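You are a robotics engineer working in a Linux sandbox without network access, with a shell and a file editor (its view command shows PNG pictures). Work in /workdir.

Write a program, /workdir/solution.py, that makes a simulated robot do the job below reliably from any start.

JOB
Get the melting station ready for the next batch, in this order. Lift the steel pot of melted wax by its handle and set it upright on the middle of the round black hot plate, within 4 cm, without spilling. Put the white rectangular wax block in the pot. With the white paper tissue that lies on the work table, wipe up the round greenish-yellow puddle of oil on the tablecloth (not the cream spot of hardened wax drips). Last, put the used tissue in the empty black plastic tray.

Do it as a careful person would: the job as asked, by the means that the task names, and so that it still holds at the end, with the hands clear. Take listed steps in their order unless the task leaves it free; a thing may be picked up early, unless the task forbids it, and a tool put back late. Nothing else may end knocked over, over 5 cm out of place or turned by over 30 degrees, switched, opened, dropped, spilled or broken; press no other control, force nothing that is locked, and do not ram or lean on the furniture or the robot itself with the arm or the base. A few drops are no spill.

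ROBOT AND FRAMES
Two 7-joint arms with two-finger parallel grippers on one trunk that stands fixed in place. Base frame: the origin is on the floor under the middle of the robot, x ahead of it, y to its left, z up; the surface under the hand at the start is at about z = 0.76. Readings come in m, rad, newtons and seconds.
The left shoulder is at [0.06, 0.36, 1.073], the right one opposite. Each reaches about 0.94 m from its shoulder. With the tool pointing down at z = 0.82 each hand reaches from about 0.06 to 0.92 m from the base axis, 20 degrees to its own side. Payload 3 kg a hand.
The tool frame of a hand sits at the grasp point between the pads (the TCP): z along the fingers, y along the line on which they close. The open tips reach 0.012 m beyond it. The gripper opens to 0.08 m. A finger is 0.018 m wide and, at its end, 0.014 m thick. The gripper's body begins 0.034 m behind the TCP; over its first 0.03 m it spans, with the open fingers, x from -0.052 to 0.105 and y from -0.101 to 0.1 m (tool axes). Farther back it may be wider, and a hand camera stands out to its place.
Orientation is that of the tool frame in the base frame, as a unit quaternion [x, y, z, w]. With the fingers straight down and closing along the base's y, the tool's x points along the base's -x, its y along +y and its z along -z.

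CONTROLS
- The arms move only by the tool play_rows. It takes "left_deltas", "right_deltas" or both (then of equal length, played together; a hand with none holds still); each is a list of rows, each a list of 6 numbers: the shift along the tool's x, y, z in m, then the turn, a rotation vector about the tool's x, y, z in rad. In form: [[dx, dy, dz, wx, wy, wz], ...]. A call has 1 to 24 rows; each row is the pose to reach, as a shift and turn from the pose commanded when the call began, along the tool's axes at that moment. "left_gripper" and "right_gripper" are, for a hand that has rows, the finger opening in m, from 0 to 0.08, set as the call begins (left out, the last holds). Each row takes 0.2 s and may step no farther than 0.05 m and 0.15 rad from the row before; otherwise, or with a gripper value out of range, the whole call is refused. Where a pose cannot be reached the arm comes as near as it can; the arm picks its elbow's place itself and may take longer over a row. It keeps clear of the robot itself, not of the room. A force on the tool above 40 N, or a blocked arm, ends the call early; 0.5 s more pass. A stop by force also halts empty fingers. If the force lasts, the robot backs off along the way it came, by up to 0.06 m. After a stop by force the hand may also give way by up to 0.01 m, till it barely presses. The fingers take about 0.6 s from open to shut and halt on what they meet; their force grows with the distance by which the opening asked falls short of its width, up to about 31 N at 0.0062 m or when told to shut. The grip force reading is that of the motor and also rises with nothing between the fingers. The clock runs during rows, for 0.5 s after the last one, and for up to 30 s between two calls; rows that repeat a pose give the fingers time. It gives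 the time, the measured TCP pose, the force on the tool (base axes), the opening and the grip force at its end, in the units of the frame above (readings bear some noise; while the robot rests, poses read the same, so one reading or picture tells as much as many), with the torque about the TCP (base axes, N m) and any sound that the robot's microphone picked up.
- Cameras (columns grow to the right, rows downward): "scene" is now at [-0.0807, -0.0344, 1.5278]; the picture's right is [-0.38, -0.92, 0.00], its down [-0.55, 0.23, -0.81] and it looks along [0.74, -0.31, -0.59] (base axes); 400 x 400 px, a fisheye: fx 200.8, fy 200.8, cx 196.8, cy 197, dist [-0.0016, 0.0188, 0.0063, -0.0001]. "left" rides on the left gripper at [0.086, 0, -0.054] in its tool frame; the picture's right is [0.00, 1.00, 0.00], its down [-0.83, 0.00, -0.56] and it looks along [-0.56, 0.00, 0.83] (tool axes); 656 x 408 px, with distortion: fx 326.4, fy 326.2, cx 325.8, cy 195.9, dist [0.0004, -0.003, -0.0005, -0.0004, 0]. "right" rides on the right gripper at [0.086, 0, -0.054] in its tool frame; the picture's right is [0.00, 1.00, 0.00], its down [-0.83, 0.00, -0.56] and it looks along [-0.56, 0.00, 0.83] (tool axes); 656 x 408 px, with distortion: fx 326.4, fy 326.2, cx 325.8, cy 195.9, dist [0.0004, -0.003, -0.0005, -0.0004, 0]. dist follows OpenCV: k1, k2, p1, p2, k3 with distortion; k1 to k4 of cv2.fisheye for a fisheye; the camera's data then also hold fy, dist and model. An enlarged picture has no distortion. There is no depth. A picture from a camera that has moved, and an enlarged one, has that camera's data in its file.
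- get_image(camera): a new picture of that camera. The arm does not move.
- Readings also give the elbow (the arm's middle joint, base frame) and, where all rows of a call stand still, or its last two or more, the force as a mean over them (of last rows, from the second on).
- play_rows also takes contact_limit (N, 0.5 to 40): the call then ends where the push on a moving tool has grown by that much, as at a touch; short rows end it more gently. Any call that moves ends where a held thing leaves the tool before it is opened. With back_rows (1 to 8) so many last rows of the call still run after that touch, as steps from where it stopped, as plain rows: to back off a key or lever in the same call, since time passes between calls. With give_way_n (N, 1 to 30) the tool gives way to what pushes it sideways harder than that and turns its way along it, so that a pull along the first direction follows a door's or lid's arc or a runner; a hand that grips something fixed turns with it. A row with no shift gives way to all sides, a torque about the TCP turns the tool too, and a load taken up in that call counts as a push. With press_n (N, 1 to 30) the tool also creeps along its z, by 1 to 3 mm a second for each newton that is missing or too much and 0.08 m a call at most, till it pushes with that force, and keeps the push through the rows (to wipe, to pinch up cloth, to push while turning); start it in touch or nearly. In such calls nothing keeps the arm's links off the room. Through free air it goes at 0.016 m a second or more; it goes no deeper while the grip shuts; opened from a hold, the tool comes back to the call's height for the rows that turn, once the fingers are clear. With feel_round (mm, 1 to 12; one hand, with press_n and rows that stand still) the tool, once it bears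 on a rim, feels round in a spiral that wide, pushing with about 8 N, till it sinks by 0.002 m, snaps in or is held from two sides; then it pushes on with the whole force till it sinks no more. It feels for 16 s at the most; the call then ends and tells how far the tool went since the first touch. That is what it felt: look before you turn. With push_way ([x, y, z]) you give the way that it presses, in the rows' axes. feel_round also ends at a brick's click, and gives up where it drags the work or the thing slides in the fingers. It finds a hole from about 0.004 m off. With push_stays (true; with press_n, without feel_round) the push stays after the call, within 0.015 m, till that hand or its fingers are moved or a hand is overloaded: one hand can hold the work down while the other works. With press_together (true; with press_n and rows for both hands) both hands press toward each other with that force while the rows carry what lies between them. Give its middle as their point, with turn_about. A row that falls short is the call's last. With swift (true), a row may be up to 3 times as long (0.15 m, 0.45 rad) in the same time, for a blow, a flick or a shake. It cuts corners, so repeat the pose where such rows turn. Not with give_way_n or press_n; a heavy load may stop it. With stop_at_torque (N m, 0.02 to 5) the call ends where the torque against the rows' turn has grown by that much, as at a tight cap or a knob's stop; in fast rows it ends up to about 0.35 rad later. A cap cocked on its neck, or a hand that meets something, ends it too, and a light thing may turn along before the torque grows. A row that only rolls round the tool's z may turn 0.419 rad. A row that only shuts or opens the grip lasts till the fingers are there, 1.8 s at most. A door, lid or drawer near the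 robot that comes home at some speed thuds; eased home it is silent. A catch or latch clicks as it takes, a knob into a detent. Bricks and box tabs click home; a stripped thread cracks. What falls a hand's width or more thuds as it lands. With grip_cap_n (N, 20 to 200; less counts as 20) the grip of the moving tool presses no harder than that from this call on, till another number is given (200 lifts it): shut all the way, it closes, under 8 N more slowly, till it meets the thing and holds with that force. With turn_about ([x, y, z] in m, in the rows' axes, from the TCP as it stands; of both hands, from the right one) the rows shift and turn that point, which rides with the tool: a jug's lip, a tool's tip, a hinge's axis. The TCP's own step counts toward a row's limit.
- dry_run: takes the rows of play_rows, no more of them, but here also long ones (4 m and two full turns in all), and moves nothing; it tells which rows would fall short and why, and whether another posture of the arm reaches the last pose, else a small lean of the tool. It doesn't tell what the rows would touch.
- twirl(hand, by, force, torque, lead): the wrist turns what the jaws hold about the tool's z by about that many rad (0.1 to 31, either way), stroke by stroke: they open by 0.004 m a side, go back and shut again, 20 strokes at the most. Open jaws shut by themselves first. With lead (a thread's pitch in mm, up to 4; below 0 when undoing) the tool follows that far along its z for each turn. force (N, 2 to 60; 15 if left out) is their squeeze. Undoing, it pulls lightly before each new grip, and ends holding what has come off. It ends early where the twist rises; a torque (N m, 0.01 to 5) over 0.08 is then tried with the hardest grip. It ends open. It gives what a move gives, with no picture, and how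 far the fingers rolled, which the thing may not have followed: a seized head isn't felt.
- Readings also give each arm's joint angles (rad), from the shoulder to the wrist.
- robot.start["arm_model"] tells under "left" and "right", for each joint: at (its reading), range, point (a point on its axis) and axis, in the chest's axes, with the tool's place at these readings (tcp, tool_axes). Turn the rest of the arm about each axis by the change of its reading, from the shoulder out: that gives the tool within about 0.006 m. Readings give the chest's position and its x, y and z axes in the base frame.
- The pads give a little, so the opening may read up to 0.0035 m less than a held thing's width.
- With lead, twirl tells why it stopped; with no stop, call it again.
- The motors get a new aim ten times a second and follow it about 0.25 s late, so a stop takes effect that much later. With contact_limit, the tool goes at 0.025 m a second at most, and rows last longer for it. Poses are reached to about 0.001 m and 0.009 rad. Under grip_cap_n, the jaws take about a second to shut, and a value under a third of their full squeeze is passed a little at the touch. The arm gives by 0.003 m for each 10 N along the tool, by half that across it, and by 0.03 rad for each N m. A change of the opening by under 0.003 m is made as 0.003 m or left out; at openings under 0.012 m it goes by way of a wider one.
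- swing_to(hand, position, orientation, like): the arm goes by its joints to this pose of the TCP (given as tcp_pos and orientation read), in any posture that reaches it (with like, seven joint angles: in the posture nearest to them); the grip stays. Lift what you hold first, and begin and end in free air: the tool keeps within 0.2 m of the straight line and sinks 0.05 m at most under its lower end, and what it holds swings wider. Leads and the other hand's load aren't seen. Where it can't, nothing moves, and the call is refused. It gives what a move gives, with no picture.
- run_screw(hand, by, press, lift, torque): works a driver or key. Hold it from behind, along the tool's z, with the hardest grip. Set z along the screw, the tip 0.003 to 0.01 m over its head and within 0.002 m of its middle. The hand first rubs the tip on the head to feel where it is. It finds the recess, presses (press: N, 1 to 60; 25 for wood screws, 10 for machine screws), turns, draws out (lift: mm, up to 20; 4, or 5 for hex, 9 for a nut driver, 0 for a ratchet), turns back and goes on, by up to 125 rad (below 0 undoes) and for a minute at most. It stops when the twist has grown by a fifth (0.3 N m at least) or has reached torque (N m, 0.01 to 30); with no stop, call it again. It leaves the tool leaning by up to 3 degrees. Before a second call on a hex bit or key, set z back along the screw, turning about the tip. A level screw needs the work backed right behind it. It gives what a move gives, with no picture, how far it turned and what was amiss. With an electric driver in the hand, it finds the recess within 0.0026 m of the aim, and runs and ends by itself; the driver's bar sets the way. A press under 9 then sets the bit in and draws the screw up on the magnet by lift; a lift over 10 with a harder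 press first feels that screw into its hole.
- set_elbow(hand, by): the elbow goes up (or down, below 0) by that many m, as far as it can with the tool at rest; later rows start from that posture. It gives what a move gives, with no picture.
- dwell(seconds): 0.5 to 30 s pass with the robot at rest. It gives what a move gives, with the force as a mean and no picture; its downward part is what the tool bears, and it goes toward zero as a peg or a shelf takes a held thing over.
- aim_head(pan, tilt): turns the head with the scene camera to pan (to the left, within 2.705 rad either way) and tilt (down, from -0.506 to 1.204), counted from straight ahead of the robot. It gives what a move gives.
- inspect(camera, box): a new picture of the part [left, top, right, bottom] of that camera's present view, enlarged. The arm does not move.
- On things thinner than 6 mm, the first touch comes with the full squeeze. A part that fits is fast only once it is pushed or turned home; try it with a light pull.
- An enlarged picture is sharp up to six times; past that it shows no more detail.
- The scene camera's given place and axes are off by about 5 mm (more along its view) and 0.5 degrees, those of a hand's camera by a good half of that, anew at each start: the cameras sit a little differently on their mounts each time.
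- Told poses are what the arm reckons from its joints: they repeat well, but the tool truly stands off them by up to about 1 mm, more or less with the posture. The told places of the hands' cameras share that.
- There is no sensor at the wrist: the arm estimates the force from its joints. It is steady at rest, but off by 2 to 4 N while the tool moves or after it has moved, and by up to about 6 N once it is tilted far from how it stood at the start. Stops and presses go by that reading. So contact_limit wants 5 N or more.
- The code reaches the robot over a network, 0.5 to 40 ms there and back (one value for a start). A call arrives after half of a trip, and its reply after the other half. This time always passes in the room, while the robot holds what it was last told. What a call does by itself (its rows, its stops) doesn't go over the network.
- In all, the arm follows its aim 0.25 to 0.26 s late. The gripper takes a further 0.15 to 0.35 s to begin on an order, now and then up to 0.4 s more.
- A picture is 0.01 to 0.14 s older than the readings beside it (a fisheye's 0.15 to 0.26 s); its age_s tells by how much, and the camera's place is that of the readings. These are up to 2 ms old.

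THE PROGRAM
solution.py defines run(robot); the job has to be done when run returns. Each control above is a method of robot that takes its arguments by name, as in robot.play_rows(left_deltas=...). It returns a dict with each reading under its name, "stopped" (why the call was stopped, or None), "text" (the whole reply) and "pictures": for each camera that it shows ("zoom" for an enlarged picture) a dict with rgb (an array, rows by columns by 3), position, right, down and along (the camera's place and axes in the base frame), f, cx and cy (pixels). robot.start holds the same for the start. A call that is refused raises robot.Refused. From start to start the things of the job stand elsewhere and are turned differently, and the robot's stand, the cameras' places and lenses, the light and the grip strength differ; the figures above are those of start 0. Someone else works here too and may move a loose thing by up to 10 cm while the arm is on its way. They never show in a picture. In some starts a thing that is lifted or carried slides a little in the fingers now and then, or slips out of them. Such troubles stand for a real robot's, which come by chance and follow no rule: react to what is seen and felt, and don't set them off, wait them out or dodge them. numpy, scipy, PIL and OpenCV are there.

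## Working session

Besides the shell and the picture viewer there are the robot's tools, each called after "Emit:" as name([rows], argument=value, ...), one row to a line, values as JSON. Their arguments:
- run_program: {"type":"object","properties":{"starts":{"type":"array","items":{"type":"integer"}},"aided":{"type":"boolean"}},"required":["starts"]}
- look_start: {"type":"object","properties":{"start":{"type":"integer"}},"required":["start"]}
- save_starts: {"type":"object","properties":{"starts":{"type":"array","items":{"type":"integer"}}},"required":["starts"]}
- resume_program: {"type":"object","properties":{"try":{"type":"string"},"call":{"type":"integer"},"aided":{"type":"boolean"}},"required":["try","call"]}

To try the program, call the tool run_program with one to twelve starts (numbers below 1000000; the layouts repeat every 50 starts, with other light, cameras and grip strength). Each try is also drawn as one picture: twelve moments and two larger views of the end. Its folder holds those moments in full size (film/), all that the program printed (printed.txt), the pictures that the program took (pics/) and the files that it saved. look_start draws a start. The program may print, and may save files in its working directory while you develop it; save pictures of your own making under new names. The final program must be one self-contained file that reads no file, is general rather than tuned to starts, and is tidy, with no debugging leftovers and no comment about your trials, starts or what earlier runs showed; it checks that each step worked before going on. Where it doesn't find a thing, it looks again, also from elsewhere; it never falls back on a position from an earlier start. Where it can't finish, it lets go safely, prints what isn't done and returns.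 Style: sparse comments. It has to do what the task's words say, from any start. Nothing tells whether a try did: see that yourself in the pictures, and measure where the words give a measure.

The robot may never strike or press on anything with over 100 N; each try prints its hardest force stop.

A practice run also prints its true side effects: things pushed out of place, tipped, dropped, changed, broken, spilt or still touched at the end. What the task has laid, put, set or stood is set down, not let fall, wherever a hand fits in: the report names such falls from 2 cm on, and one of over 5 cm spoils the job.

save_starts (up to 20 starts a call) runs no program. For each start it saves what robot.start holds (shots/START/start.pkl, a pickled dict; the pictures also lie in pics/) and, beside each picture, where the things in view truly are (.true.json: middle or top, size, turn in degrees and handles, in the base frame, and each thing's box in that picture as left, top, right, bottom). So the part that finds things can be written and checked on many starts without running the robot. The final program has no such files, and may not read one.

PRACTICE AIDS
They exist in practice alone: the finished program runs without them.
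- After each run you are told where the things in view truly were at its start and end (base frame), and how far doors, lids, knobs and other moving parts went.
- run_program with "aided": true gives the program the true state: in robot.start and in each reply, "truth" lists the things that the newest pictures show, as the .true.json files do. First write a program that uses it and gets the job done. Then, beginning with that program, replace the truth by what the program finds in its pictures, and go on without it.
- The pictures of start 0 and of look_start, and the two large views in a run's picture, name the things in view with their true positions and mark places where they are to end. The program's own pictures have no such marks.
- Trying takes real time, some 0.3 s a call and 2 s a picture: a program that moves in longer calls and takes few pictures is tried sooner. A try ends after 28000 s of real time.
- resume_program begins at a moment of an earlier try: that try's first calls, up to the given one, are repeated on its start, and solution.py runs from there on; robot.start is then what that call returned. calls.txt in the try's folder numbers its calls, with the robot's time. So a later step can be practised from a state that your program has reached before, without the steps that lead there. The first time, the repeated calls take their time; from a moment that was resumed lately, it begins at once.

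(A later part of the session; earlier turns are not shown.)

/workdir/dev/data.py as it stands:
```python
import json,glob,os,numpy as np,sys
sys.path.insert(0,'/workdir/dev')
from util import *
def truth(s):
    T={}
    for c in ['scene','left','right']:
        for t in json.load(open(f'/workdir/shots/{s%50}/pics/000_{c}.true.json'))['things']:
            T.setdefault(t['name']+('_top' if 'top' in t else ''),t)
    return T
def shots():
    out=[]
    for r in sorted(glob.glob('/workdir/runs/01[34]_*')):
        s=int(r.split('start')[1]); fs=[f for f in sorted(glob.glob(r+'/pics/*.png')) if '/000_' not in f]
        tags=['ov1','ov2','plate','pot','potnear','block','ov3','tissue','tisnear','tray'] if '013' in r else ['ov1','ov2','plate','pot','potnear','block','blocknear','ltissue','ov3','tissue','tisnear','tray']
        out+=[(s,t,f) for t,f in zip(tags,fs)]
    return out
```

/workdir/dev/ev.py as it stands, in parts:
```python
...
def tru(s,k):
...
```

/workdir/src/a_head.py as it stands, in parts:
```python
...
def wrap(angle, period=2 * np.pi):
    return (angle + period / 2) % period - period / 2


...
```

```bash
cd /workdir; cat src/e_job.py
```

```text
Thing = namedtuple('Thing', 'name see z height', defaults=[0.28])
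THE_PLATE = Thing('hot plate', see_plate, PLATE_TOP)
THE_POT = Thing('pot', see_pot, TABLE + POT_RIM)
THE_SET_POT = Thing('pot', see_pot, PLATE_TOP + POT_RIM, 0.25)
THE_SET_BOWL = Thing('pot on the hot plate', see_bowl, PLATE_TOP + POT_RIM, 0.25)
THE_BLOCK = Thing('wax block', see_block, TABLE + BLOCK[2])
THE_PUDDLE = Thing('oil puddle', see_puddle, TABLE)
THE_TISSUE = Thing('tissue', see_tissue, TABLE + TISSUE[2])
THE_TRAY = Thing('tray', see_tray, TABLE + TRAY[2], 0.36)


class Job:
    def __init__(self, robot):
        self.left, self.right = Arm(robot, 'left'), Arm(robot, 'right')
        self.left.partner, self.right.partner = self.right, self.left
        self.last, self.views = {}, {}
        self.oil, self.wipes, self.touch = np.empty((0, 2)), 0, TABLE + TIPS
        self.pot, self.used_tissue, self.bumps = THE_POT, None, 0

    def turn_to_look(self, arm):
        """Past a held tissue, the camera takes in the whole tray only from the tray's long side."""
        return arm.turns(self.last[THE_TRAY].angle + np.pi / 2)[0] if arm.holds_tissue() else None

    def look_closely(self, arm, thing, xy):
        spot = None
        for _ in range(3):
            self.views[thing] = arm.look(xy, thing.z, thing.height, self.turn_to_look(arm))
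            DEBUG.clear()
            spot = thing.see(self.views[thing], xy, 0.12, thing.z)
            log('close', arm.side, thing.name, spot and spot[:3], DEBUG)
            if spot is None or gap(spot.xy, xy) < 0.035:
                break
            xy = spot.xy
        return spot

    def leads(self, arm, thing):
        """Places worth a close look, each with an arm: where the thing last was, then what wider views suggest."""
        if thing is self.used_tissue:  # too faint for the wide views
            places = np.array([*arm.lost_along, self.last[thing].xy])
            yield from ((arm, xy) for xy in [*places, *places[0] + ring(0.09, 6)])
            return
        if thing in self.last:
            yield arm, self.last[thing].xy
        if arm.holds_tissue():
            yield from ((arm, self.last[thing].xy + k * unit(self.turn_to_look(arm))) for k in (0.08, -0.08))
        for eye in (arm, arm.partner):
            for xy in np.array(LOOKOUTS[eye.side]):
                DEBUG.clear()
                glimpse = thing.see(eye.survey(xy, self.turn_to_look(eye)), xy, 0.35, thing.z)
                log('wide', eye.side, thing.name, glimpse and glimpse[:3], DEBUG)
                if glimpse:
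                    yield eye, glimpse.xy

    def find(self, arm, thing):
        """The first sure match; if there is none, the likeliest one, provided that it shows a second time."""
        likely = []
        for eye, xy in self.leads(arm, thing):
            spot = self.look_closely(eye, thing, xy)
            if spot and spot.score >= 1:
                self.last[thing] = spot
                return spot
            if spot and spot.score >= LIKELY:
                likely.append((spot, eye))
        if likely:
            best, eye = max(likely, key=lambda match: match[0].score)
            spot = self.look_closely(eye, thing, best.xy)
            if spot and spot.score >= LIKELY and gap(spot.xy, best.xy) < 0.01:
                self.last[thing] = spot
                return spot
        raise Unfinished(f'the {thing.name} was not found')

    def approach(self, arm, thing, hover, spot=None):
        """Brings the hand over the thing with hover(spot), and makes sure that it is still there."""
        spot = spot or self.find(arm, thing)
        for _ in range(4):
            hover(spot)
            DEBUG.clear()
            again = thing.see(arm.view(), spot.xy, 0.04, thing.z)
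            log('hover', thing.name, again and again[:3], DEBUG)
            if again and gap(again.xy, spot.xy) < 0.012:
                return spot
            before, spot = spot, self.find(arm, thing)
            if gap(before.xy, spot.xy) < 0.008:
                hover(spot)
                return spot
        raise Setback(f'the {thing.name} does not stay in place')

    def bowl_in_hand(self):
        """How far the pot's middle is ahead of the left fingers, and to their side."""
        arm = self.left
        heading = arm.turn - arm.outward
        rim = arm.pos[2] - POT_HANDLE + POT_RIM - (POT_GRIP * (POT_LEAN - arm.lean) if arm.hold else 0)
        DEBUG.clear()
        bowl = see_bowl(arm.view(), arm.pos[:2] + POT_GRIP * unit(heading), 0.05, rim)
        log('in hand', arm.width, bowl and turned(bowl.xy - arm.pos[:2], -heading), DEBUG)
        return np.array([POT_GRIP, 0.0]) if bowl is None else turned(bowl.xy - arm.pos[:2], -heading)

    def pot_onto_plate(self):
        arm, thing = self.left, self.pot
        handle_z, set_z = thing.z - POT_RIM + POT_HANDLE, PLATE_TOP + POT_HANDLE
        if thing is THE_POT:
            self.find(arm, THE_PLATE)
        plate = self.last[THE_PLATE].xy

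        def hover(pot):
            grasp, turn = at(pot.xy - POT_GRIP * unit(pot.angle), handle_z), pot.angle + arm.outward
            lean = arm.lean_to_reach(grasp, turn, POT_LEAN) or POT_LEAN / 2
            log('pot lean', lean)
            arm.travel(grasp + 0.07 * UP, turn, min(lean, POT_LEAN), opening=0.07)

        self.approach(arm, thing, hover)
        if not arm.lower(handle_z, 8, leeway=0.003):
            raise Bump('the hand does not get down to the handle')
        # The held pot will hide the hot plate from the left hand, so the right hand watches it from the side.
        side_view = self.right.look(plate, PLATE_TOP, 0.34, turn=1.15, lean=-0.45, alone=False)
        seen = see_plate(side_view, plate, 0.15, PLATE_TOP)
        log('watch', seen and seen[:3])
        if thing is THE_POT and seen and gap(seen.xy, plate) > 0.03:
            raise Setback('the hot plate has moved')
        if gap(self.bowl_in_hand(), [POT_GRIP, 0.0]) > 0.015:
            raise Setback('the pot has moved')
        arm.grip(0.045)
        arm.take('pot', 0.026, 0.038)
        self.pot = THE_POT

        ahead, low = unit(POT_HEADING), set_z + 0.012 + 0.15 * (POT_LEAN - arm.lean)  # with less lean the pot sags
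        arm.rise(low + 0.038, step=0.015, ease=True)
        if thing is THE_POT:
            arm.move(at(plate - (POT_GRIP + 0.14) * ahead, arm.aim[2]), POT_HEADING + arm.outward, step=0.02, ease=True)
        arm.move(at(plate - POT_GRIP * ahead, arm.aim[2]), POT_HEADING + arm.outward, step=0.02, ease=True)
        arm.move(at(plate - turned(self.bowl_in_hand(), POT_HEADING), low), step=0.01, ease=True)
        if not hot_plate_stayed(side_view, self.right.view(), plate):
            raise Setback('the hot plate has moved')
        if not arm.lower(set_z - 0.001, 10, step=0.003):
            raise Bump('something is in the way on the hot plate')
        arm.let_go()

        bowl = self.look_closely(arm, THE_SET_BOWL, plate)
        if bowl is None or gap(bowl.xy, plate) > 0.022:
            if bowl and gap(bowl.xy, plate) < 0.06:
                self.pot, self.last[THE_SET_POT] = THE_SET_POT, bowl
            raise Setback('the pot is not on the middle of the hot plate')
        self.last[THE_SET_BOWL] = bowl

    def pick_block(self, arm):
        def hover(block):
            grasp = at(block.xy, TABLE + block.size[2])
            stances = arm.stances(grasp, block.angle)
            if not stances:
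                raise Setback('the wax block is out of reach')
            to_plate = self.last[THE_PLATE].xy - block.xy
            if np.linalg.norm(to_plate) < 0.4:  # keep the camera away from the tall things around the plate
                stances.sort(key=lambda s: (abs(s[1]) > 0.1, -unit(s[0]) @ to_plate))
            arm.travel(grasp + 0.07 * UP, *stances[self.bumps % len(stances)], opening=0.07)

        block = self.approach(arm, THE_BLOCK, hover, self.last[THE_BLOCK])
        if not arm.lower(TABLE + block.size[2] - 0.001, 8, leeway=0.004):
            raise Bump('something is in the way of the wax block')
        arm.take('wax block', block.size[1] - 0.004, block.size[1] + 0.003)
        return block

    def block_in_pot(self):
        bowl = self.find(self.left, THE_SET_BOWL)
        found = block_lies_in(self.views[THE_SET_BOWL], bowl.xy)
        log('block in pot', found, DEBUG)
        return found

    def block_into_pot(self):
        arm = self.left
        if THE_BLOCK in self.last and self.block_in_pot():
            return
        block = self.find(arm, THE_BLOCK)
        if not arm.stances(at(block.xy, THE_BLOCK.z), block.angle):
            self.pass_block(block)
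        self.pick_block(arm)

        def hover(bowl):
            turn = arm.outward + np.clip(np.arctan2(*(bowl.xy - arm.shoulder[:2])[::-1]), -0.1, 0.1)
            low = at(bowl.xy, PLATE_TOP + 0.034)  # any lower, and the hand meets the rim
            if arm.lean_to_reach(low, turn) != 0:
                low[:2] += 0.012 * unit(turn)
            lean = arm.lean_to_reach(low, turn)
            lean = 0.32 if lean is None else lean
            log('lay', low, turn, lean)
            arm.travel(low + lean * at(0.01 * unit(turn), 0.025) + 0.09 * UP, turn, lean)

        self.approach(arm, THE_SET_BOWL, hover, self.last[THE_SET_BOWL])
        if not arm.lower(arm.aim[2] - 0.09, 6, leeway=0.02):
            raise Bump('the wax block does not go into the pot')
        log('laid', arm.pos, arm.width, DEBUG['F'])
        arm.let_go(0.011)
        if not self.block_in_pot():
            raise Setback('the wax block is not in the pot')

    def pass_block(self, block):
        """The right hand, which cannot reach the hot plate, sets the block down where the pot stood."""
        self.pick_block(self.right)
        place = at(self.last[THE_POT].xy - [0.05, 0.06], TABLE + block.size[2])
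        self.right.travel(place + 0.04 * UP, self.right.outward, 0.0)
        self.right.lower(place[2] - 0.002, 6)
        self.right.let_go()
        self.last[THE_BLOCK] = Spot(place[:2])
        self.find(self.left, THE_BLOCK)

    def note_the_cloth(self, tissue):
        """Keeps the views of the cloth so far, to find the tissue against them once it has lost its shape."""
        earlier = [self.views[thing].without(tissue, 0.008).without(self.last[THE_TRAY], 0.004)
                   for thing in (THE_PUDDLE, THE_TRAY, THE_TISSUE)]

        def see(view, centre, reach, z):
            flat = see_tissue(view, centre, reach, z)
            if flat and flat.score >= 1:
                return flat
            return see_wad(view.without(self.last[THE_TRAY], 0.004), centre, reach, z, earlier)

        self.used_tissue = THE_TISSUE._replace(see=see)
        self.last[self.used_tissue] = tissue

    def pinch_tissue(self):
        """Both fingertips press on the tissue and gather a pleat; the rest of it lies under them as a pad."""
        arm, tray = self.right, self.last[THE_TRAY]

        def hover(tissue):
            local, angle = turned(tissue.xy - tray.xy, -tray.angle), tissue.angle
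            outside = abs(local) - np.array(TRAY[:2]) / 2
            if outside.max() < 0.05:  # the fingers close along the tray's wall, clear of it
                wall = outside.argmax()
                local[wall] += np.copysign(max(0.016 - outside[wall], 0), local[wall])
                angle = tray.angle + (1 - wall) * np.pi / 2
            touch = at(tray.xy + turned(local, tray.angle), TABLE + TIPS)
            stances = arm.stances(touch, angle + np.pi / 2) or arm.stances(touch, angle)
            if not stances:
                raise Setback('the tissue is out of reach')
            arm.travel(touch + 0.07 * UP, *stances[0], opening=np.clip(0.38 * tissue.size[0], 0.028, 0.036))

        tissue = self.approach(arm, self.used_tissue or THE_TISSUE, hover)
        if self.used_tissue is None:
            self.note_the_cloth(tissue)
        arm.lower(TABLE + TIPS + 0.02, 8)
        if not arm.lower(TABLE + TIPS - 0.004, 5, leeway=0.016, step=0.003):
            raise Bump('something is in the way of the tissue')
        self.touch = min(arm.pos[2], TABLE + TIPS + 0.004)
        log('touch', arm.pos, DEBUG['F'])
        arm.move(arm.aim - 0.002 * UP)
        arm.take('tissue', 0.0008, 0.02)
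        arm.move(arm.aim + 0.06 * UP, step=0.02)

    def stroke(self, start, end, turn):
        arm, tray = self.right, self.last[THE_TRAY]
        z = self.touch + max(0.0015 - 0.0005 * self.wipes, -0.001)  # lightly at first, more firmly in later rounds
        line = np.linspace(start, end, int(np.clip(gap(start, end) / 0.006, 2, 19)))
        line = at(line[(abs(turned(line - tray.xy, -tray.angle)) > np.array(TRAY[:2]) / 2 + 0.028).any(1)], z)
        if len(line) < 2:
            return
        if arm.aim[2] > self.touch + 0.05:
            arm.travel(line[0] + 0.02 * UP, turn, 0.0)
        else:
            arm.move(line[0] + 0.02 * UP, turn, 0.0, step=0.035)
        path = [line[0] + 0.009 * UP, line[0] + 0.003 * UP, *line, line[-1] + 0.01 * UP, line[-1] + 0.03 * UP]
        arm.play([(p, turn, 0.0) for p in path])
        log('stroke', start, end, arm.width, DEBUG['t'])

    def oil_left(self, view, reach):
        """The points that are still oily; what the view does not show counts as it was."""
        puddle = self.last[THE_PUDDLE].xy
        plan = Plan(view, puddle, 0.09, TABLE, 0.001)
        unseen = self.oil[plan.take(plan.seen.astype(float), self.oil) < 0.5]
        log('oil', len(oily_points(plan, puddle, reach)), DEBUG['films'], len(unseen))
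        return np.concatenate([unseen, oily_points(plan, puddle, reach)])

    def wipe_over(self, points, turn):
        """Side by side strokes that cover the points, the middle one first."""
        local = turned(points, -turn)
        low, span = local[:, 1].min(), np.ptp(local[:, 1]) + 1e-6
        count = int(np.ceil(span / 0.02))
        lanes = ((local[:, 1] - low) / span * count).astype(int)
        for lane in sorted(set(lanes), key=lambda k: abs(k - (count - 1) / 2)):
            x, y = local[lanes == lane].T
            self.stroke(*turned(np.array([[x.min() - 0.022, y.mean()], [x.max() + 0.03, y.mean()]]), turn), turn)

    def wipe_oil(self):
        arm, turn = self.right, 0.85 * self.right.outward
        if not len(self.oil):
            self.find(arm, THE_PUDDLE)
            self.oil = self.oil_left(self.views[THE_PUDDLE], 0.05)
        if arm.hold is None:
            self.find(arm, THE_TRAY)
            self.pinch_tissue()
        arm.rise()
        while self.wipes < 8:
            self.wipe_over(self.oil, turn)
            self.wipes += 1
            left = self.oil_left(arm.look(self.last[THE_PUDDLE].xy + 0.015 * unit(turn), TABLE, 0.34, turn), 0.08)
            if self.wipes == 1:  # a film hardly shows on the cloth's print, so all of the place is wiped twice
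                left = np.concatenate([left, self.oil])
            if len(left) < 15:
                return
            self.oil = left
        print(f'Not done: a film of oil is left on about {len(self.oil) / 100:.0f} square cm of the cloth.')

    def tissue_in_tray(self):
        tray = self.find(self.right, THE_TRAY)
        found = tissue_lies_in(self.views[THE_TRAY], tray)
        log('tissue in tray', found, DEBUG)
        return found

    def tissue_into_tray(self):
        arm = self.right
        if arm.hold is None:
            if self.tissue_in_tray():
                return
            self.pinch_tissue()

        def hover(tray):
            ways = []
            for along, turn in product((0, 0.02, -0.02, 0.04, -0.04), arm.turns(tray.angle + np.pi / 2)):
                xy = tray.xy + along * unit(tray.angle) + 0.011 * unit(turn)  # the tissue trails behind the fingers
                lean = arm.lean_to_reach(at(xy, self.touch), turn)
                if lean is not None:
                    ways.append((abs(lean) + 2 * abs(along), xy, turn, lean))
            if not ways:
                raise Setback('the tray is out of reach')
            _, xy, turn, lean = sorted(ways, key=lambda way: way[0])[2 * self.bumps % len(ways)]
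            log('tray way', xy - tray.xy, turn, lean)
            arm.travel(at(xy, CRUISE), turn, lean)

        tray = self.approach(arm, THE_TRAY, hover, self.last[THE_TRAY])
        arm.move(at(arm.aim[:2], TABLE + 0.07))
        if not tray_is_there(arm.view(), tray):
            tray = self.approach(arm, THE_TRAY, hover)
        if not arm.lower(self.touch + 0.008, 6, leeway=0.015):
            raise Bump('something is in the way in the tray')
        log('tray', arm.pos)
        self.last[self.used_tissue] = tray
        arm.let_go(0.055)
        if not self.tissue_in_tray():
            raise Setback('the tissue is not in the tray')

    def carry_out(self, step):
        self.bumps = 0
        for attempts_left in reversed(range(10)):
            try:
                return step()
            except Setback as setback:
                log('SETBACK', setback)
                self.bumps += isinstance(setback, Bump)
                if not attempts_left or self.bumps == 3:
                    raise Unfinished(setback) from setback
                if not self.right.holds_tissue():
                    self.free_hands()

    def free_hands(self):
        for arm in (self.left, self.right):
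            if arm.hold or arm.aim[2] < CRUISE - 0.002 or arm.width < 0.05:
                arm.put_back()


def run(robot):
    job = Job(robot)
    steps = [('setting the pot on the hot plate', job.pot_onto_plate),
             ('putting the wax block in the pot', job.block_into_pot),
             ('wiping up the oil', job.wipe_oil),
             ('putting the tissue in the tray', job.tissue_into_tray)]
    try:
        while steps:
            job.carry_out(steps[0][1])
            steps.pop(0)
    except Exception as trouble:
        log(__import__('traceback').format_exc())
        print(f'Stopped: {trouble}. Not done: {", ".join(name for name, _ in steps)}.')
    with suppress(robot.Refused):
        job.free_hands()
        job.left.park()
        job.right.park()
```

```bash
cd /workdir/dev; ls; cat ph4.py; echo ------; cat ph.py; echo -----; cat ev.py; echo ----; cat fin.py; echo; cat build.py; cat ed.py; cat pv.py; cat lg.sh
```

```text
base.py
build.py
crop.py
data.py
e1.py
e10.py
e11.py
e2.py
e3.py
e4.py
e5.py
e6.py
e7.py
e8.py
e9.py
ed.py
ev.py
fin.py
kin.py
lg.sh
m0.png
m1.png
mont.py
ph.pkl
ph.py
ph2.py
ph3.py
ph4.py
pl.py
pl2.pkl
pl2.py
pud.py
pv.py
rc.py
res.py
sh.py
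sheet.py
st.py
summ.py
t.png
t1.png
t2.png
tile.py
tr2.py
tr3.py
tr4.py
util.py
vol.py
wd.py
wd2.py
wd3.py
wd4.py
wd5.py
wd6.py
wv.py
x1.py
x2.py
x3.py
x4.py
x5.py
x6.py
x7.py
x8.py
from ev import *
import pickle
def spouts(view,centre,z):
    bowl=see_bowl(view,centre,0.12,z)
    if bowl is None: return None
    high=Plan(view,bowl.xy,0.09,z,0.001); g=high.grain(0.0007,0.1)
    angles=np.arange(-np.pi/2,np.pi/2,0.03); out=[]
    for sig,faint,rs in ((0.0007,0.1,np.linspace(0.058,0.068,6)),(0.001,0.03,np.linspace(0.058,0.068,6)),(0.001,0.03,np.linspace(0.055,0.069,8))):
        g=high.grain(sig,faint)
        off=np.linspace(-0.36,0.36,18); th=np.concatenate([off+np.pi/2,off-np.pi/2]); off=np.tile(off,2)
        pts=(rs[:,None]/np.cos(0.5-abs(off)))[...,None]*unit(th).T
        tilt=(high.take(g,bowl.xy+turned(pts,angles[:,None,None]))*np.exp(-2j*(angles[:,None,None]+th))).imag
        out.append((tilt*np.sign(off)).mean((1,2)))
    return angles,out
res=[]
for r in sorted(glob.glob('/workdir/runs/0[23]*_start*')):
    if int(os.path.basename(r)[:3]) not in (25,26,30,31,33): continue
    s=int(r.split('start')[1]); fs=[f for f in sorted(glob.glob(r+'/pics/*left.png')) if '/000_' not in f]
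    if len(fs)<5 or (s==171 and '030' in r): continue
    if s%50<30: xy,a,_=tru(s,'pot')
    elif s==33: xy,a=np.array([0.457,0.1425]),np.radians(176)
    else: continue
    white=mkview(fs[0]).white
    for tag,f in zip(('wide','close','hover'),fs[2:5]):
        if s==33 and tag=='hover': continue
        o=spouts(mkview(f,0.07 if tag=='hover' else 0.08,white),xy,TABLE+POT_RIM)
        if o is None: continue
        angles,es=o; d=wrap(angles-a,np.pi); row=[]
        for e in es: row+=[d[e.argmax()],e.max(),e[abs(d)>0.5].max()]
        res.append((tag,s,*row))
np.set_printoptions(precision=2,suppress=True,linewidth=150)
for tag in ('wide','close','hover'):
    A=np.array([r[1:] for r in res if r[0]==tag])
    print(tag,len(A),'\n med',np.median(A,0)[1:],'\n min',A.min(0)[1:],'\n max',A.max(0)[1:],'\n margin',[float((A[:,2+3*k]-A[:,3+3*k]).min().round(2)) for k in range(3)],'bad',[int((abs(A[:,1+3*k])>0.25).sum()) for k in range(3)])
------
from ev import *
import pickle
def scores(view,centre,z,r0,need):
    bowl=see_bowl(view,centre,0.12,z)
    if bowl is None: return None
    low=Plan(view,bowl.xy,0.19,z-POT_RIM+POT_HANDLE,0.001)
    g,seen=low.grain(0.0007,0.025),low.seen.astype(float)
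    out=[]
    for r0,need in ((0.073,14),(0.093,18)):
        back=np.linspace(r0,0.17,36); spread=np.interp(back,[0.07,0.14],[0.0158,0.0115])
        wires=np.array([np.c_[-back,k*spread+e] for k in (-1,1) for e in (-0.0017,0.0017,-0.007,0.007)])
        angles,aside=lattice(np.arange(-np.pi,np.pi,0.012),np.arange(-0.0075,0.008,0.0015)).reshape(-1,2).T
        places=bowl.xy+aside[:,None]*unit(angles+np.pi/2).T
        pts=places[:,None,None]+turned(wires,angles[:,None,None])
        e=-(low.take(g,pts)*np.exp(-2j*angles[:,None,None])).real
        n=low.take(seen,pts).sum(-1)
        each=(e.sum(-1)/np.maximum(n,need)).reshape(-1,2,4)@[0.5,0.5,-0.25,-0.25]
        out.append((angles,(each.mean(1)+each.min(1))/2/0.22,n.mean(1)/36))
    return out
res=[]
for r in sorted(glob.glob('/workdir/runs/0[23]*_start*')):
    if int(os.path.basename(r)[:3]) not in (25,26,30,31,33): continue
    s=int(r.split('start')[1]); fs=[f for f in sorted(glob.glob(r+'/pics/*left.png')) if '/000_' not in f]
    if len(fs)<5 or (s==171 and '030' in r): continue
    if s%50<30: xy,a,_=tru(s,'pot')
    elif s==33: xy,a=np.array([0.457,0.1425]),np.radians(176)
    else: continue
    white=mkview(fs[0]).white
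    for tag,f in zip(('wide','close','hover'),fs[2:5]):
        if s==33 and tag=='hover': continue
        o=scores(mkview(f,0.07 if tag=='hover' else 0.08,white),xy,TABLE+POT_RIM,0,0)
        if o is None: continue
        row=[]
        for angles,sc,n in o:
            d=abs(wrap(angles-a)); row+=[sc[d<0.1].max(),sc[d>0.25].max()]
        res.append((tag,s,*row,n[d<0.02].mean()))
pickle.dump(res,open('ph.pkl','wb'))
np.set_printoptions(precision=2,suppress=True,linewidth=150)
for tag in ('wide','close','hover'):
    A=np.array([r[1:] for r in res if r[0]==tag])
    if tag=='wide': print(A[A[:,0]==33]); A=A[A[:,-1]>0.85]
    print(tag,len(A),'median',np.median(A,0)[1:],'min',A.min(0)[1:],'max',A.max(0)[1:]); print(A[(A[:,3]-A[:,4]).argsort()][:4])
-----
import sys,time
from sh import *
DEBUG={}
def log(*a): pass
for f in ('a_head','b_view','c_see'): exec(open(f'/workdir/src/{f}.py').read())
C=np.array([[0,1,0],[-0.829,0,-0.56],[-0.56,0,0.829]])
def mkview(f,w=0.08,white=None,tissue=False):
    p=load(f); A=np.array([p['right'],p['down'],p['along']]).T@C
    pos=p['position']-A@CAMERA
    solids = [[(x, side * (w / 2 + y), z) for y, z in part for x in (-0.011, 0.011)] for side in (-1, 1) for part in FINGER]+[HELD_TISSUE]*tissue
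    return View(p,[pos+np.array(c)@A.T for c in solids],white)
def P(r,n): return glob.glob(f'/workdir/runs/{r}*/pics/{int(n):03d}_*.png')[0]
def tru(s,k):
    T=truth(s)
    if k=='pot':
        t=T['melting pot']; a=np.radians(t['yaw']+90); return np.array(t['centre'][:2])+0.05*unit(a),a,2*np.pi
    if k=='plate': return np.array(T['hot plate_top']['top'][:2]),0,np.pi
    if k=='block': return np.array(T['wax block']['centre'][:2]),np.radians(T['wax block']['yaw']),np.pi
    if k=='tissue': return np.array(T['paper tissue']['centre'][:2]),np.radians(63.4),np.pi
    if k=='tray': return np.array(T['black plastic tray']['centre'][:2]),np.radians(T['black plastic tray']['yaw']),np.pi
    if k=='puddle': return np.array(T['paper tissue']['centre'][:2])+[-0.181,0.014],0,np.pi
----
from ev import *
# per run: puddle before, last look at the cloth, pot, tray
ims=[]
for r in sorted(glob.glob('/workdir/runs/'+sys.argv[1]+'*')):
    s=int(r.split('start')[1]); c=tru(s,'puddle')[0]; pl=tru(s,'plate')[0]
    pics=[(f,load(f)) for f in sorted(glob.glob(r+'/pics/*.png')) if '/000_' not in f]
    def aimed(p,xy,z,tol):
        uv=proj(p,[*xy,z]); return abs(uv[0]-326)<tol*2 and 40<uv[1]<200 and p['along'][2]<-0.8
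    oil=[p for f,p in pics if 'right' in f and aimed(p,c,0.76,25) and 1.0<p['position'][2]<1.13]
    pot=[p for f,p in pics if 'left' in f and aimed(p,pl,0.89,25) and 1.1<p['position'][2]<1.17]
    last=pics[-1][1]; uv=last['position']; tr=hit(last,326,153,0.784)
    col=[ortho(oil[-1],c,(0.07,0.07),0.76,0.0007),ortho(pot[-1],pl,(0.07,0.07),0.86,0.0007),ortho(last,tr,(0.105,0.105),0.77,0.00105)]
    col=[cv2.resize(x,(180,180),interpolation=cv2.INTER_AREA) for x in col]
    col[0]=np.clip((col[0]-np.median(col[0]))*1.5+170,0,255).astype(np.uint8)
    ims.append(label(np.vstack(col),s))
sheet(ims,len(ims),'t.png')

import sys,re
mode=sys.argv[1] if len(sys.argv)>1 else 'dev'
parts=[open(f'/workdir/src/{f}.py').read() for f in ('a_head','b_view','c_see','d_arm','e_job')]
if mode=='final':
    s=''.join(l for l in ''.join(parts).splitlines(True) if not re.match(r'\s*(log\(|DEBUG)',l))
    assert 'DEBUG' not in s and ' log(' not in s
else:
    parts.insert(1,'''DEBUG = {}
def fmt(x):
    if isinstance(x, dict): return '{' + ' '.join(f'{k}={fmt(v)}' for k, v in x.items() if k != 'F') + '}'
    if isinstance(x, (list, tuple, np.ndarray)): return '(' + ' '.join(fmt(v) for v in x) + ')'
    return f'{x:.4f}'.rstrip('0') if isinstance(x, (float, np.floating)) else str(x)
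def log(*a):
    open('log.txt', 'a').write(' '.join(fmt(x) for x in a) + '\\n')


''')
    s=''.join(parts)
    for extra in sys.argv[2:]: s+='\n\n'+open(extra).read()
compile(s,'s','exec'); open('/workdir/solution.py','w').write(s); print(len(s.splitlines()),'lines')
def sub(f,a,b):
    f='/workdir/src/'+f; s=open(f).read(); assert s.count(a)==1,(f,a,s.count(a)); open(f,'w').write(s.replace(a,b))
def swap(f,start,end,new):
    f='/workdir/src/'+f; s=open(f).read(); a=s.index(start); b=s.index(end,a+1) if end else len(s); open(f,'w').write(s[:a]+new+s[b:])
import sys; sys.path.insert(0,'/workdir/dev')
from sh import *
fs=sys.argv[3:]; sc=float(sys.argv[1]); cols=int(sys.argv[2])
ims=[]
for f in fs:
    r,n=f.split(':'); g=glob.glob(f'/workdir/runs/{r}*/pics/{int(n):03d}_*.png')[0]
    ims.append(label(cv2.resize(load(g)['rgb'][::-1,::-1],None,fx=sc,fy=sc,interpolation=cv2.INTER_AREA),f))
sheet(ims,cols,'/workdir/dev/t.png')
for r in "$@"; do echo "== $r $(cat /workdir/runs/$r/printed.txt | cut -c1-200)"; grep -E 'None|SETBACK|ended|watch|in hand|pot lean|stayed|^lay|take|^oil|tray there|in pot|in tray' /workdir/runs/$r/log.txt | sed -E 's/\{.*(pale=[0-9]+|wad=[0-9]+)\}/\1/; s/\{.*\}//; s/\(\([^)]*\) [-0-9.]+ ([0-9.]+)\)/s=\1/; s/^(oil [0-9]+) .* ([0-9]+)$/\1 u\2/; s/^lay \(.*\) [-0-9.]+/lay/; s/ +ended (left|right) ([0-9.]+) \([^)]*\) \([^)]*\) (stopped in row [0-9]+ \([a-z ]*\): )?/end \2 /' | cut -c1-48 | tr '\n' ';'; echo; done
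```

```bash
cd /workdir; ls; ls tries | tail -30; ls shots | head -50
```

```text
dev
pics
runs
shots
solution.py
src
start0
0
1
10
11
12
13
14
15
16
17
18
19
2
20
21
22
23
24
25
26
27
28
29
3
4
5
6
7
8
9ls: cannot access 'tries': No such file or directory
```

```bash
cd /workdir/dev; ls ../runs | tail -14; ls ../runs/033*start33 ../runs/033*start33/pics | head -60; cat sh.py | head -50
```

```text
031_start204
031_start205
032_start206
032_start211
033_start30
033_start31
033_start32
033_start33
033_start34
033_start35
033_start36
033_start37
033_start38
033_start39
../runs/033_start33:
calls.txt
film
film.png
pics
printed.txt
solution.py

../runs/033_start33/pics:
000_left.json
000_left.png
000_right.json
000_right.png
000_scene.json
000_scene.png
004_left.json
004_left.png
006_left.json
006_left.png
008_left.json
008_left.png
011_left.json
011_left.png
013_left.json
013_left.png
015_left.json
015_left.png
018_left.json
018_left.png
020_left.json
020_left.png
023_left.json
023_left.png
025_left.json
025_left.png
028_left.json
028_left.png
030_left.json
030_left.png
032_left.json
032_left.png
036_right.json
036_right.png
039_right.json
039_right.png
041_right.json
041_right.png
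044_right.json
044_right.png
046_right.json
046_right.png
048_right.json
048_right.png
051_right.json
051_right.png
053_right.json
053_right.png
055_right.json
055_right.png
060_left.json
import sys
from data import *
def sheet(ims,cols,out):
    ims=list(ims)
    while len(ims)%cols: ims.append(ims[0]*0)
    save(out,np.vstack([np.hstack(ims[i:i+cols]) for i in range(0,len(ims),cols)]))
def label(im,t):
    im=np.ascontiguousarray(im); cv2.putText(im,str(t),(3,13),0,0.45,(255,0,0),1); return im
if __name__=='__main__':
    tag=sys.argv[1]; sc=float(sys.argv[2]); cols=int(sys.argv[3])
    ims=[label(cv2.resize(load(f)['rgb'][::-1,::-1],None,fx=sc,fy=sc,interpolation=cv2.INTER_AREA),s) for s,t,f in shots() if t==tag]
    sheet(ims,cols,'t.png')
```

Emit:
look_start(start=83)

```text
time_s: 0.0
left_tcp_pos: [0.4661, 0.2487, 1.143]
left_orientation: [-0.001, 1.0, 0.0, 0.0]
left_contact_force: [0.0, 0.0, 0.0]
left_moment: [0.0, 0.0, 0.0]
left_width: 0.08
left_grasp_force: 0.1
left_joint angles: [0.101, -0.436, 0.145, 2.327, 0.065, 1.248, 0.211]
left_elbow: [0.0001, 0.3538, 1.394]
right_tcp_pos: [0.4843, -0.2078, 1.0505]
right_orientation: [0.0, 1.0, 0.0, 0.0]
right_contact_force: [0.0, 0.0, 0.0]
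right_moment: [0.0, 0.0, 0.0]
right_width: 0.08
right_grasp_force: 0.0
right_joint angles: [0.18, -0.269, 0.159, 2.417, 0.051, 0.99, 0.305]
right_elbow: [0.052, -0.3479, 1.399]
chest position: [0.0001, -0.0001, 1.0731]
chest axes: [[1.0, -0.0002, 0.0], [0.0002, 1.0, 0.0], [0.0, 0.0, 1.0]]
head pan, tilt: [0.264, 0.756]
pictures: runs/034_start83/pics/000_scene.png, runs/034_start83/pics/000_right.png, runs/034_start83/pics/000_left.png
```

Emit:
save_starts(starts=[30,31,32,33,34,35,36,37,38,39])

```text
shots/30: start.pkl, pics/000_scene.true.json, pics/000_right.true.json, pics/000_left.true.json
shots/31: start.pkl, pics/000_scene.true.json, pics/000_right.true.json, pics/000_left.true.json
shots/32: start.pkl, pics/000_scene.true.json, pics/000_right.true.json, pics/000_left.true.json
shots/33: start.pkl, pics/000_scene.true.json, pics/000_right.true.json, pics/000_left.true.json
shots/34: start.pkl, pics/000_scene.true.json, pics/000_right.true.json, pics/000_left.true.json
shots/35: start.pkl, pics/000_scene.true.json, pics/000_right.true.json, pics/000_left.true.json
shots/36: start.pkl, pics/000_scene.true.json, pics/000_right.true.json, pics/000_left.true.json
shots/37: start.pkl, pics/000_scene.true.json, pics/000_right.true.json, pics/000_left.true.json
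shots/38: start.pkl, pics/000_scene.true.json, pics/000_right.true.json, pics/000_left.true.json
shots/39: start.pkl, pics/000_scene.true.json, pics/000_right.true.json, pics/000_left.true.json
```

View /workdir/runs/034_start83/pics/000_scene.png

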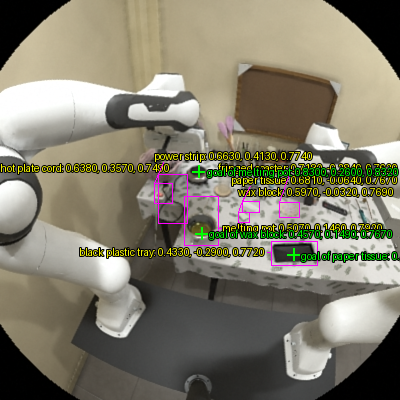

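```bash
cd /workdir/dev; cat > ls1.py <<'E'
from ev import *
for s in range(40):
    try:
        p,a,_=tru(s,'pot'); pl=tru(s,'plate')[0]
        print(s,p.round(3),round(float(wrap(a)),2),pl.round(3), tru(s,'block')[0].round(2))
    except Exception as e: print(s,'err',repr(e))
print({k:v.get('centre',v.get('top')) for k,v in truth(33).items()})
E
python ls1.py; cat data.py
```

```text
0 [0.58 0.09] 0.0 [0.83 0.21] [ 0.4  -0.16]
1 [0.63 0.09] 0.0 [0.88 0.21] [ 0.45 -0.05]
2 [0.548 0.165] -0.16 [0.83 0.26] [ 0.61 -0.03]
3 [0.53 0.14] 0.0 [0.78 0.26] [ 0.31 -0.11]
4 [0.53 0.09] 0.0 [0.78 0.21] [ 0.36 -0.04]
5 [0.58 0.14] 0.0 [0.83 0.26] [ 0.37 -0.04]
6 [0.53 0.14] 0.0 [0.78 0.26] [ 0.33 -0.02]
7 [0.53 0.04] 0.0 [0.78 0.16] [ 0.53 -0.08]
8 [0.53 0.04] 0.0 [0.78 0.16] [0.3  0.04]
9 [0.58 0.09] 0.0 [0.83 0.21] [ 0.57 -0.02]
10 [0.58 0.09] 0.0 [0.83 0.21] [ 0.58 -0.05]
11 [0.53 0.14] 0.0 [0.78 0.26] [ 0.32 -0.03]
12 [0.487 0.045] 0.03 [0.78 0.16] [ 0.3  -0.11]
13 [0.58 0.09] 0.0 [0.83 0.21] [ 0.37 -0.18]
14 [0.565 0.12 ] 0.19 [0.83 0.21] [ 0.57 -0.18]
15 [0.63 0.14] 0.0 [0.88 0.26] [ 0.45 -0.03]
16 [0.58 0.09] 0.0 [0.83 0.21] [ 0.34 -0.17]
17 [0.63 0.09] 0.0 [0.88 0.21] [ 0.44 -0.15]
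18 [0.58 0.09] 0.0 [0.83 0.21] [ 0.36 -0.13]
19 [0.58 0.14] 0.0 [0.83 0.26] [0.46 0.04]
20 [0.63 0.14] 0.0 [0.88 0.26] [ 0.4  -0.16]
21 [0.63 0.04] 0.0 [0.88 0.16] [ 0.42 -0.07]
22 [0.58 0.09] 0.0 [0.83 0.21] [ 0.43 -0.19]
23 [0.545 0.131] 0.03 [0.83 0.21] [ 0.4  -0.15]
24 [0.629 0.15 ] 0.0 [0.88 0.26] [0.65 0.03]
25 [0.582 0.191] 0.1 [0.88 0.26] [ 0.42 -0.13]
26 [0.603 0.14 ] -0.03 [0.88 0.21] [ 0.46 -0.08]
27 [0.637 0.162] 0.0 [0.88 0.26] [ 0.65 -0.04]
28 [0.53 0.04] 0.0 [0.78 0.16] [ 0.33 -0.21]
29 [0.58 0.09] 0.0 [0.83 0.21] [ 0.4  -0.11]
30 [0.53 0.09] 0.0 [0.78 0.21] [ 0.31 -0.17]
31 [0.63 0.14] 0.0 [0.88 0.26] [0.48 0.03]
32 [0.68 0.19] 0.0 [0.93 0.31] [ 0.54 -0.13]
33 [0.457 0.149] 3.07 [0.83 0.26] [ 0.6  -0.03]
34 [0.49  0.088] -0.28 [0.83 0.21] [ 0.41 -0.11]
35 [0.63 0.09] 0.0 [0.88 0.21] [ 0.61 -0.02]
36 [0.53 0.09] 0.0 [0.78 0.21] [ 0.34 -0.08]
37 [0.58 0.14] 0.0 [0.83 0.26] [ 0.37 -0.05]
38 [0.503 0.045] -0.12 [0.83 0.21] [ 0.37 -0.21]
39 [0.548 0.103] -0.21 [0.83 0.26] [ 0.35 -0.04]
{'melting pot': [0.507, 0.146, 0.792], 'hot plate_top': [0.83, 0.26, 0.832], 'wax block': [0.597, -0.032, 0.769], 'paper tissue': [0.681, -0.064, 0.767], 'black plastic tray': [0.433, -0.29, 0.772], 'fringed coaster': [0.718, -0.284, 0.762], 'wicked tealight tin': [0.767, -0.131, 0.77], 'power strip switch': [0.619, 0.412, 0.79], 'glass votive candle': [0.839, -0.28, 0.786], 'hot plate cord': [0.638, 0.357, 0.749], 'hot plate plug': [0.7, 0.413, 0.79], 'wick holder stick': [0.847, -0.156, 0.773], 'power strip': [0.663, 0.413, 0.774]}
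import json,glob,os,numpy as np,sys
sys.path.insert(0,'/workdir/dev')
from util import *
def truth(s):
    T={}
    for c in ['scene','left','right']:
        for t in json.load(open(f'/workdir/shots/{s%50}/pics/000_{c}.true.json'))['things']:
            T.setdefault(t['name']+('_top' if 'top' in t else ''),t)
    return T
def shots():
    out=[]
    for r in sorted(glob.glob('/workdir/runs/01[34]_*')):
        s=int(r.split('start')[1]); fs=[f for f in sorted(glob.glob(r+'/pics/*.png')) if '/000_' not in f]
        tags=['ov1','ov2','plate','pot','potnear','block','ov3','tissue','tisnear','tray'] if '013' in r else ['ov1','ov2','plate','pot','potnear','block','blocknear','ltissue','ov3','tissue','tisnear','tray']
        out+=[(s,t,f) for t,f in zip(tags,fs)]
    return out
```

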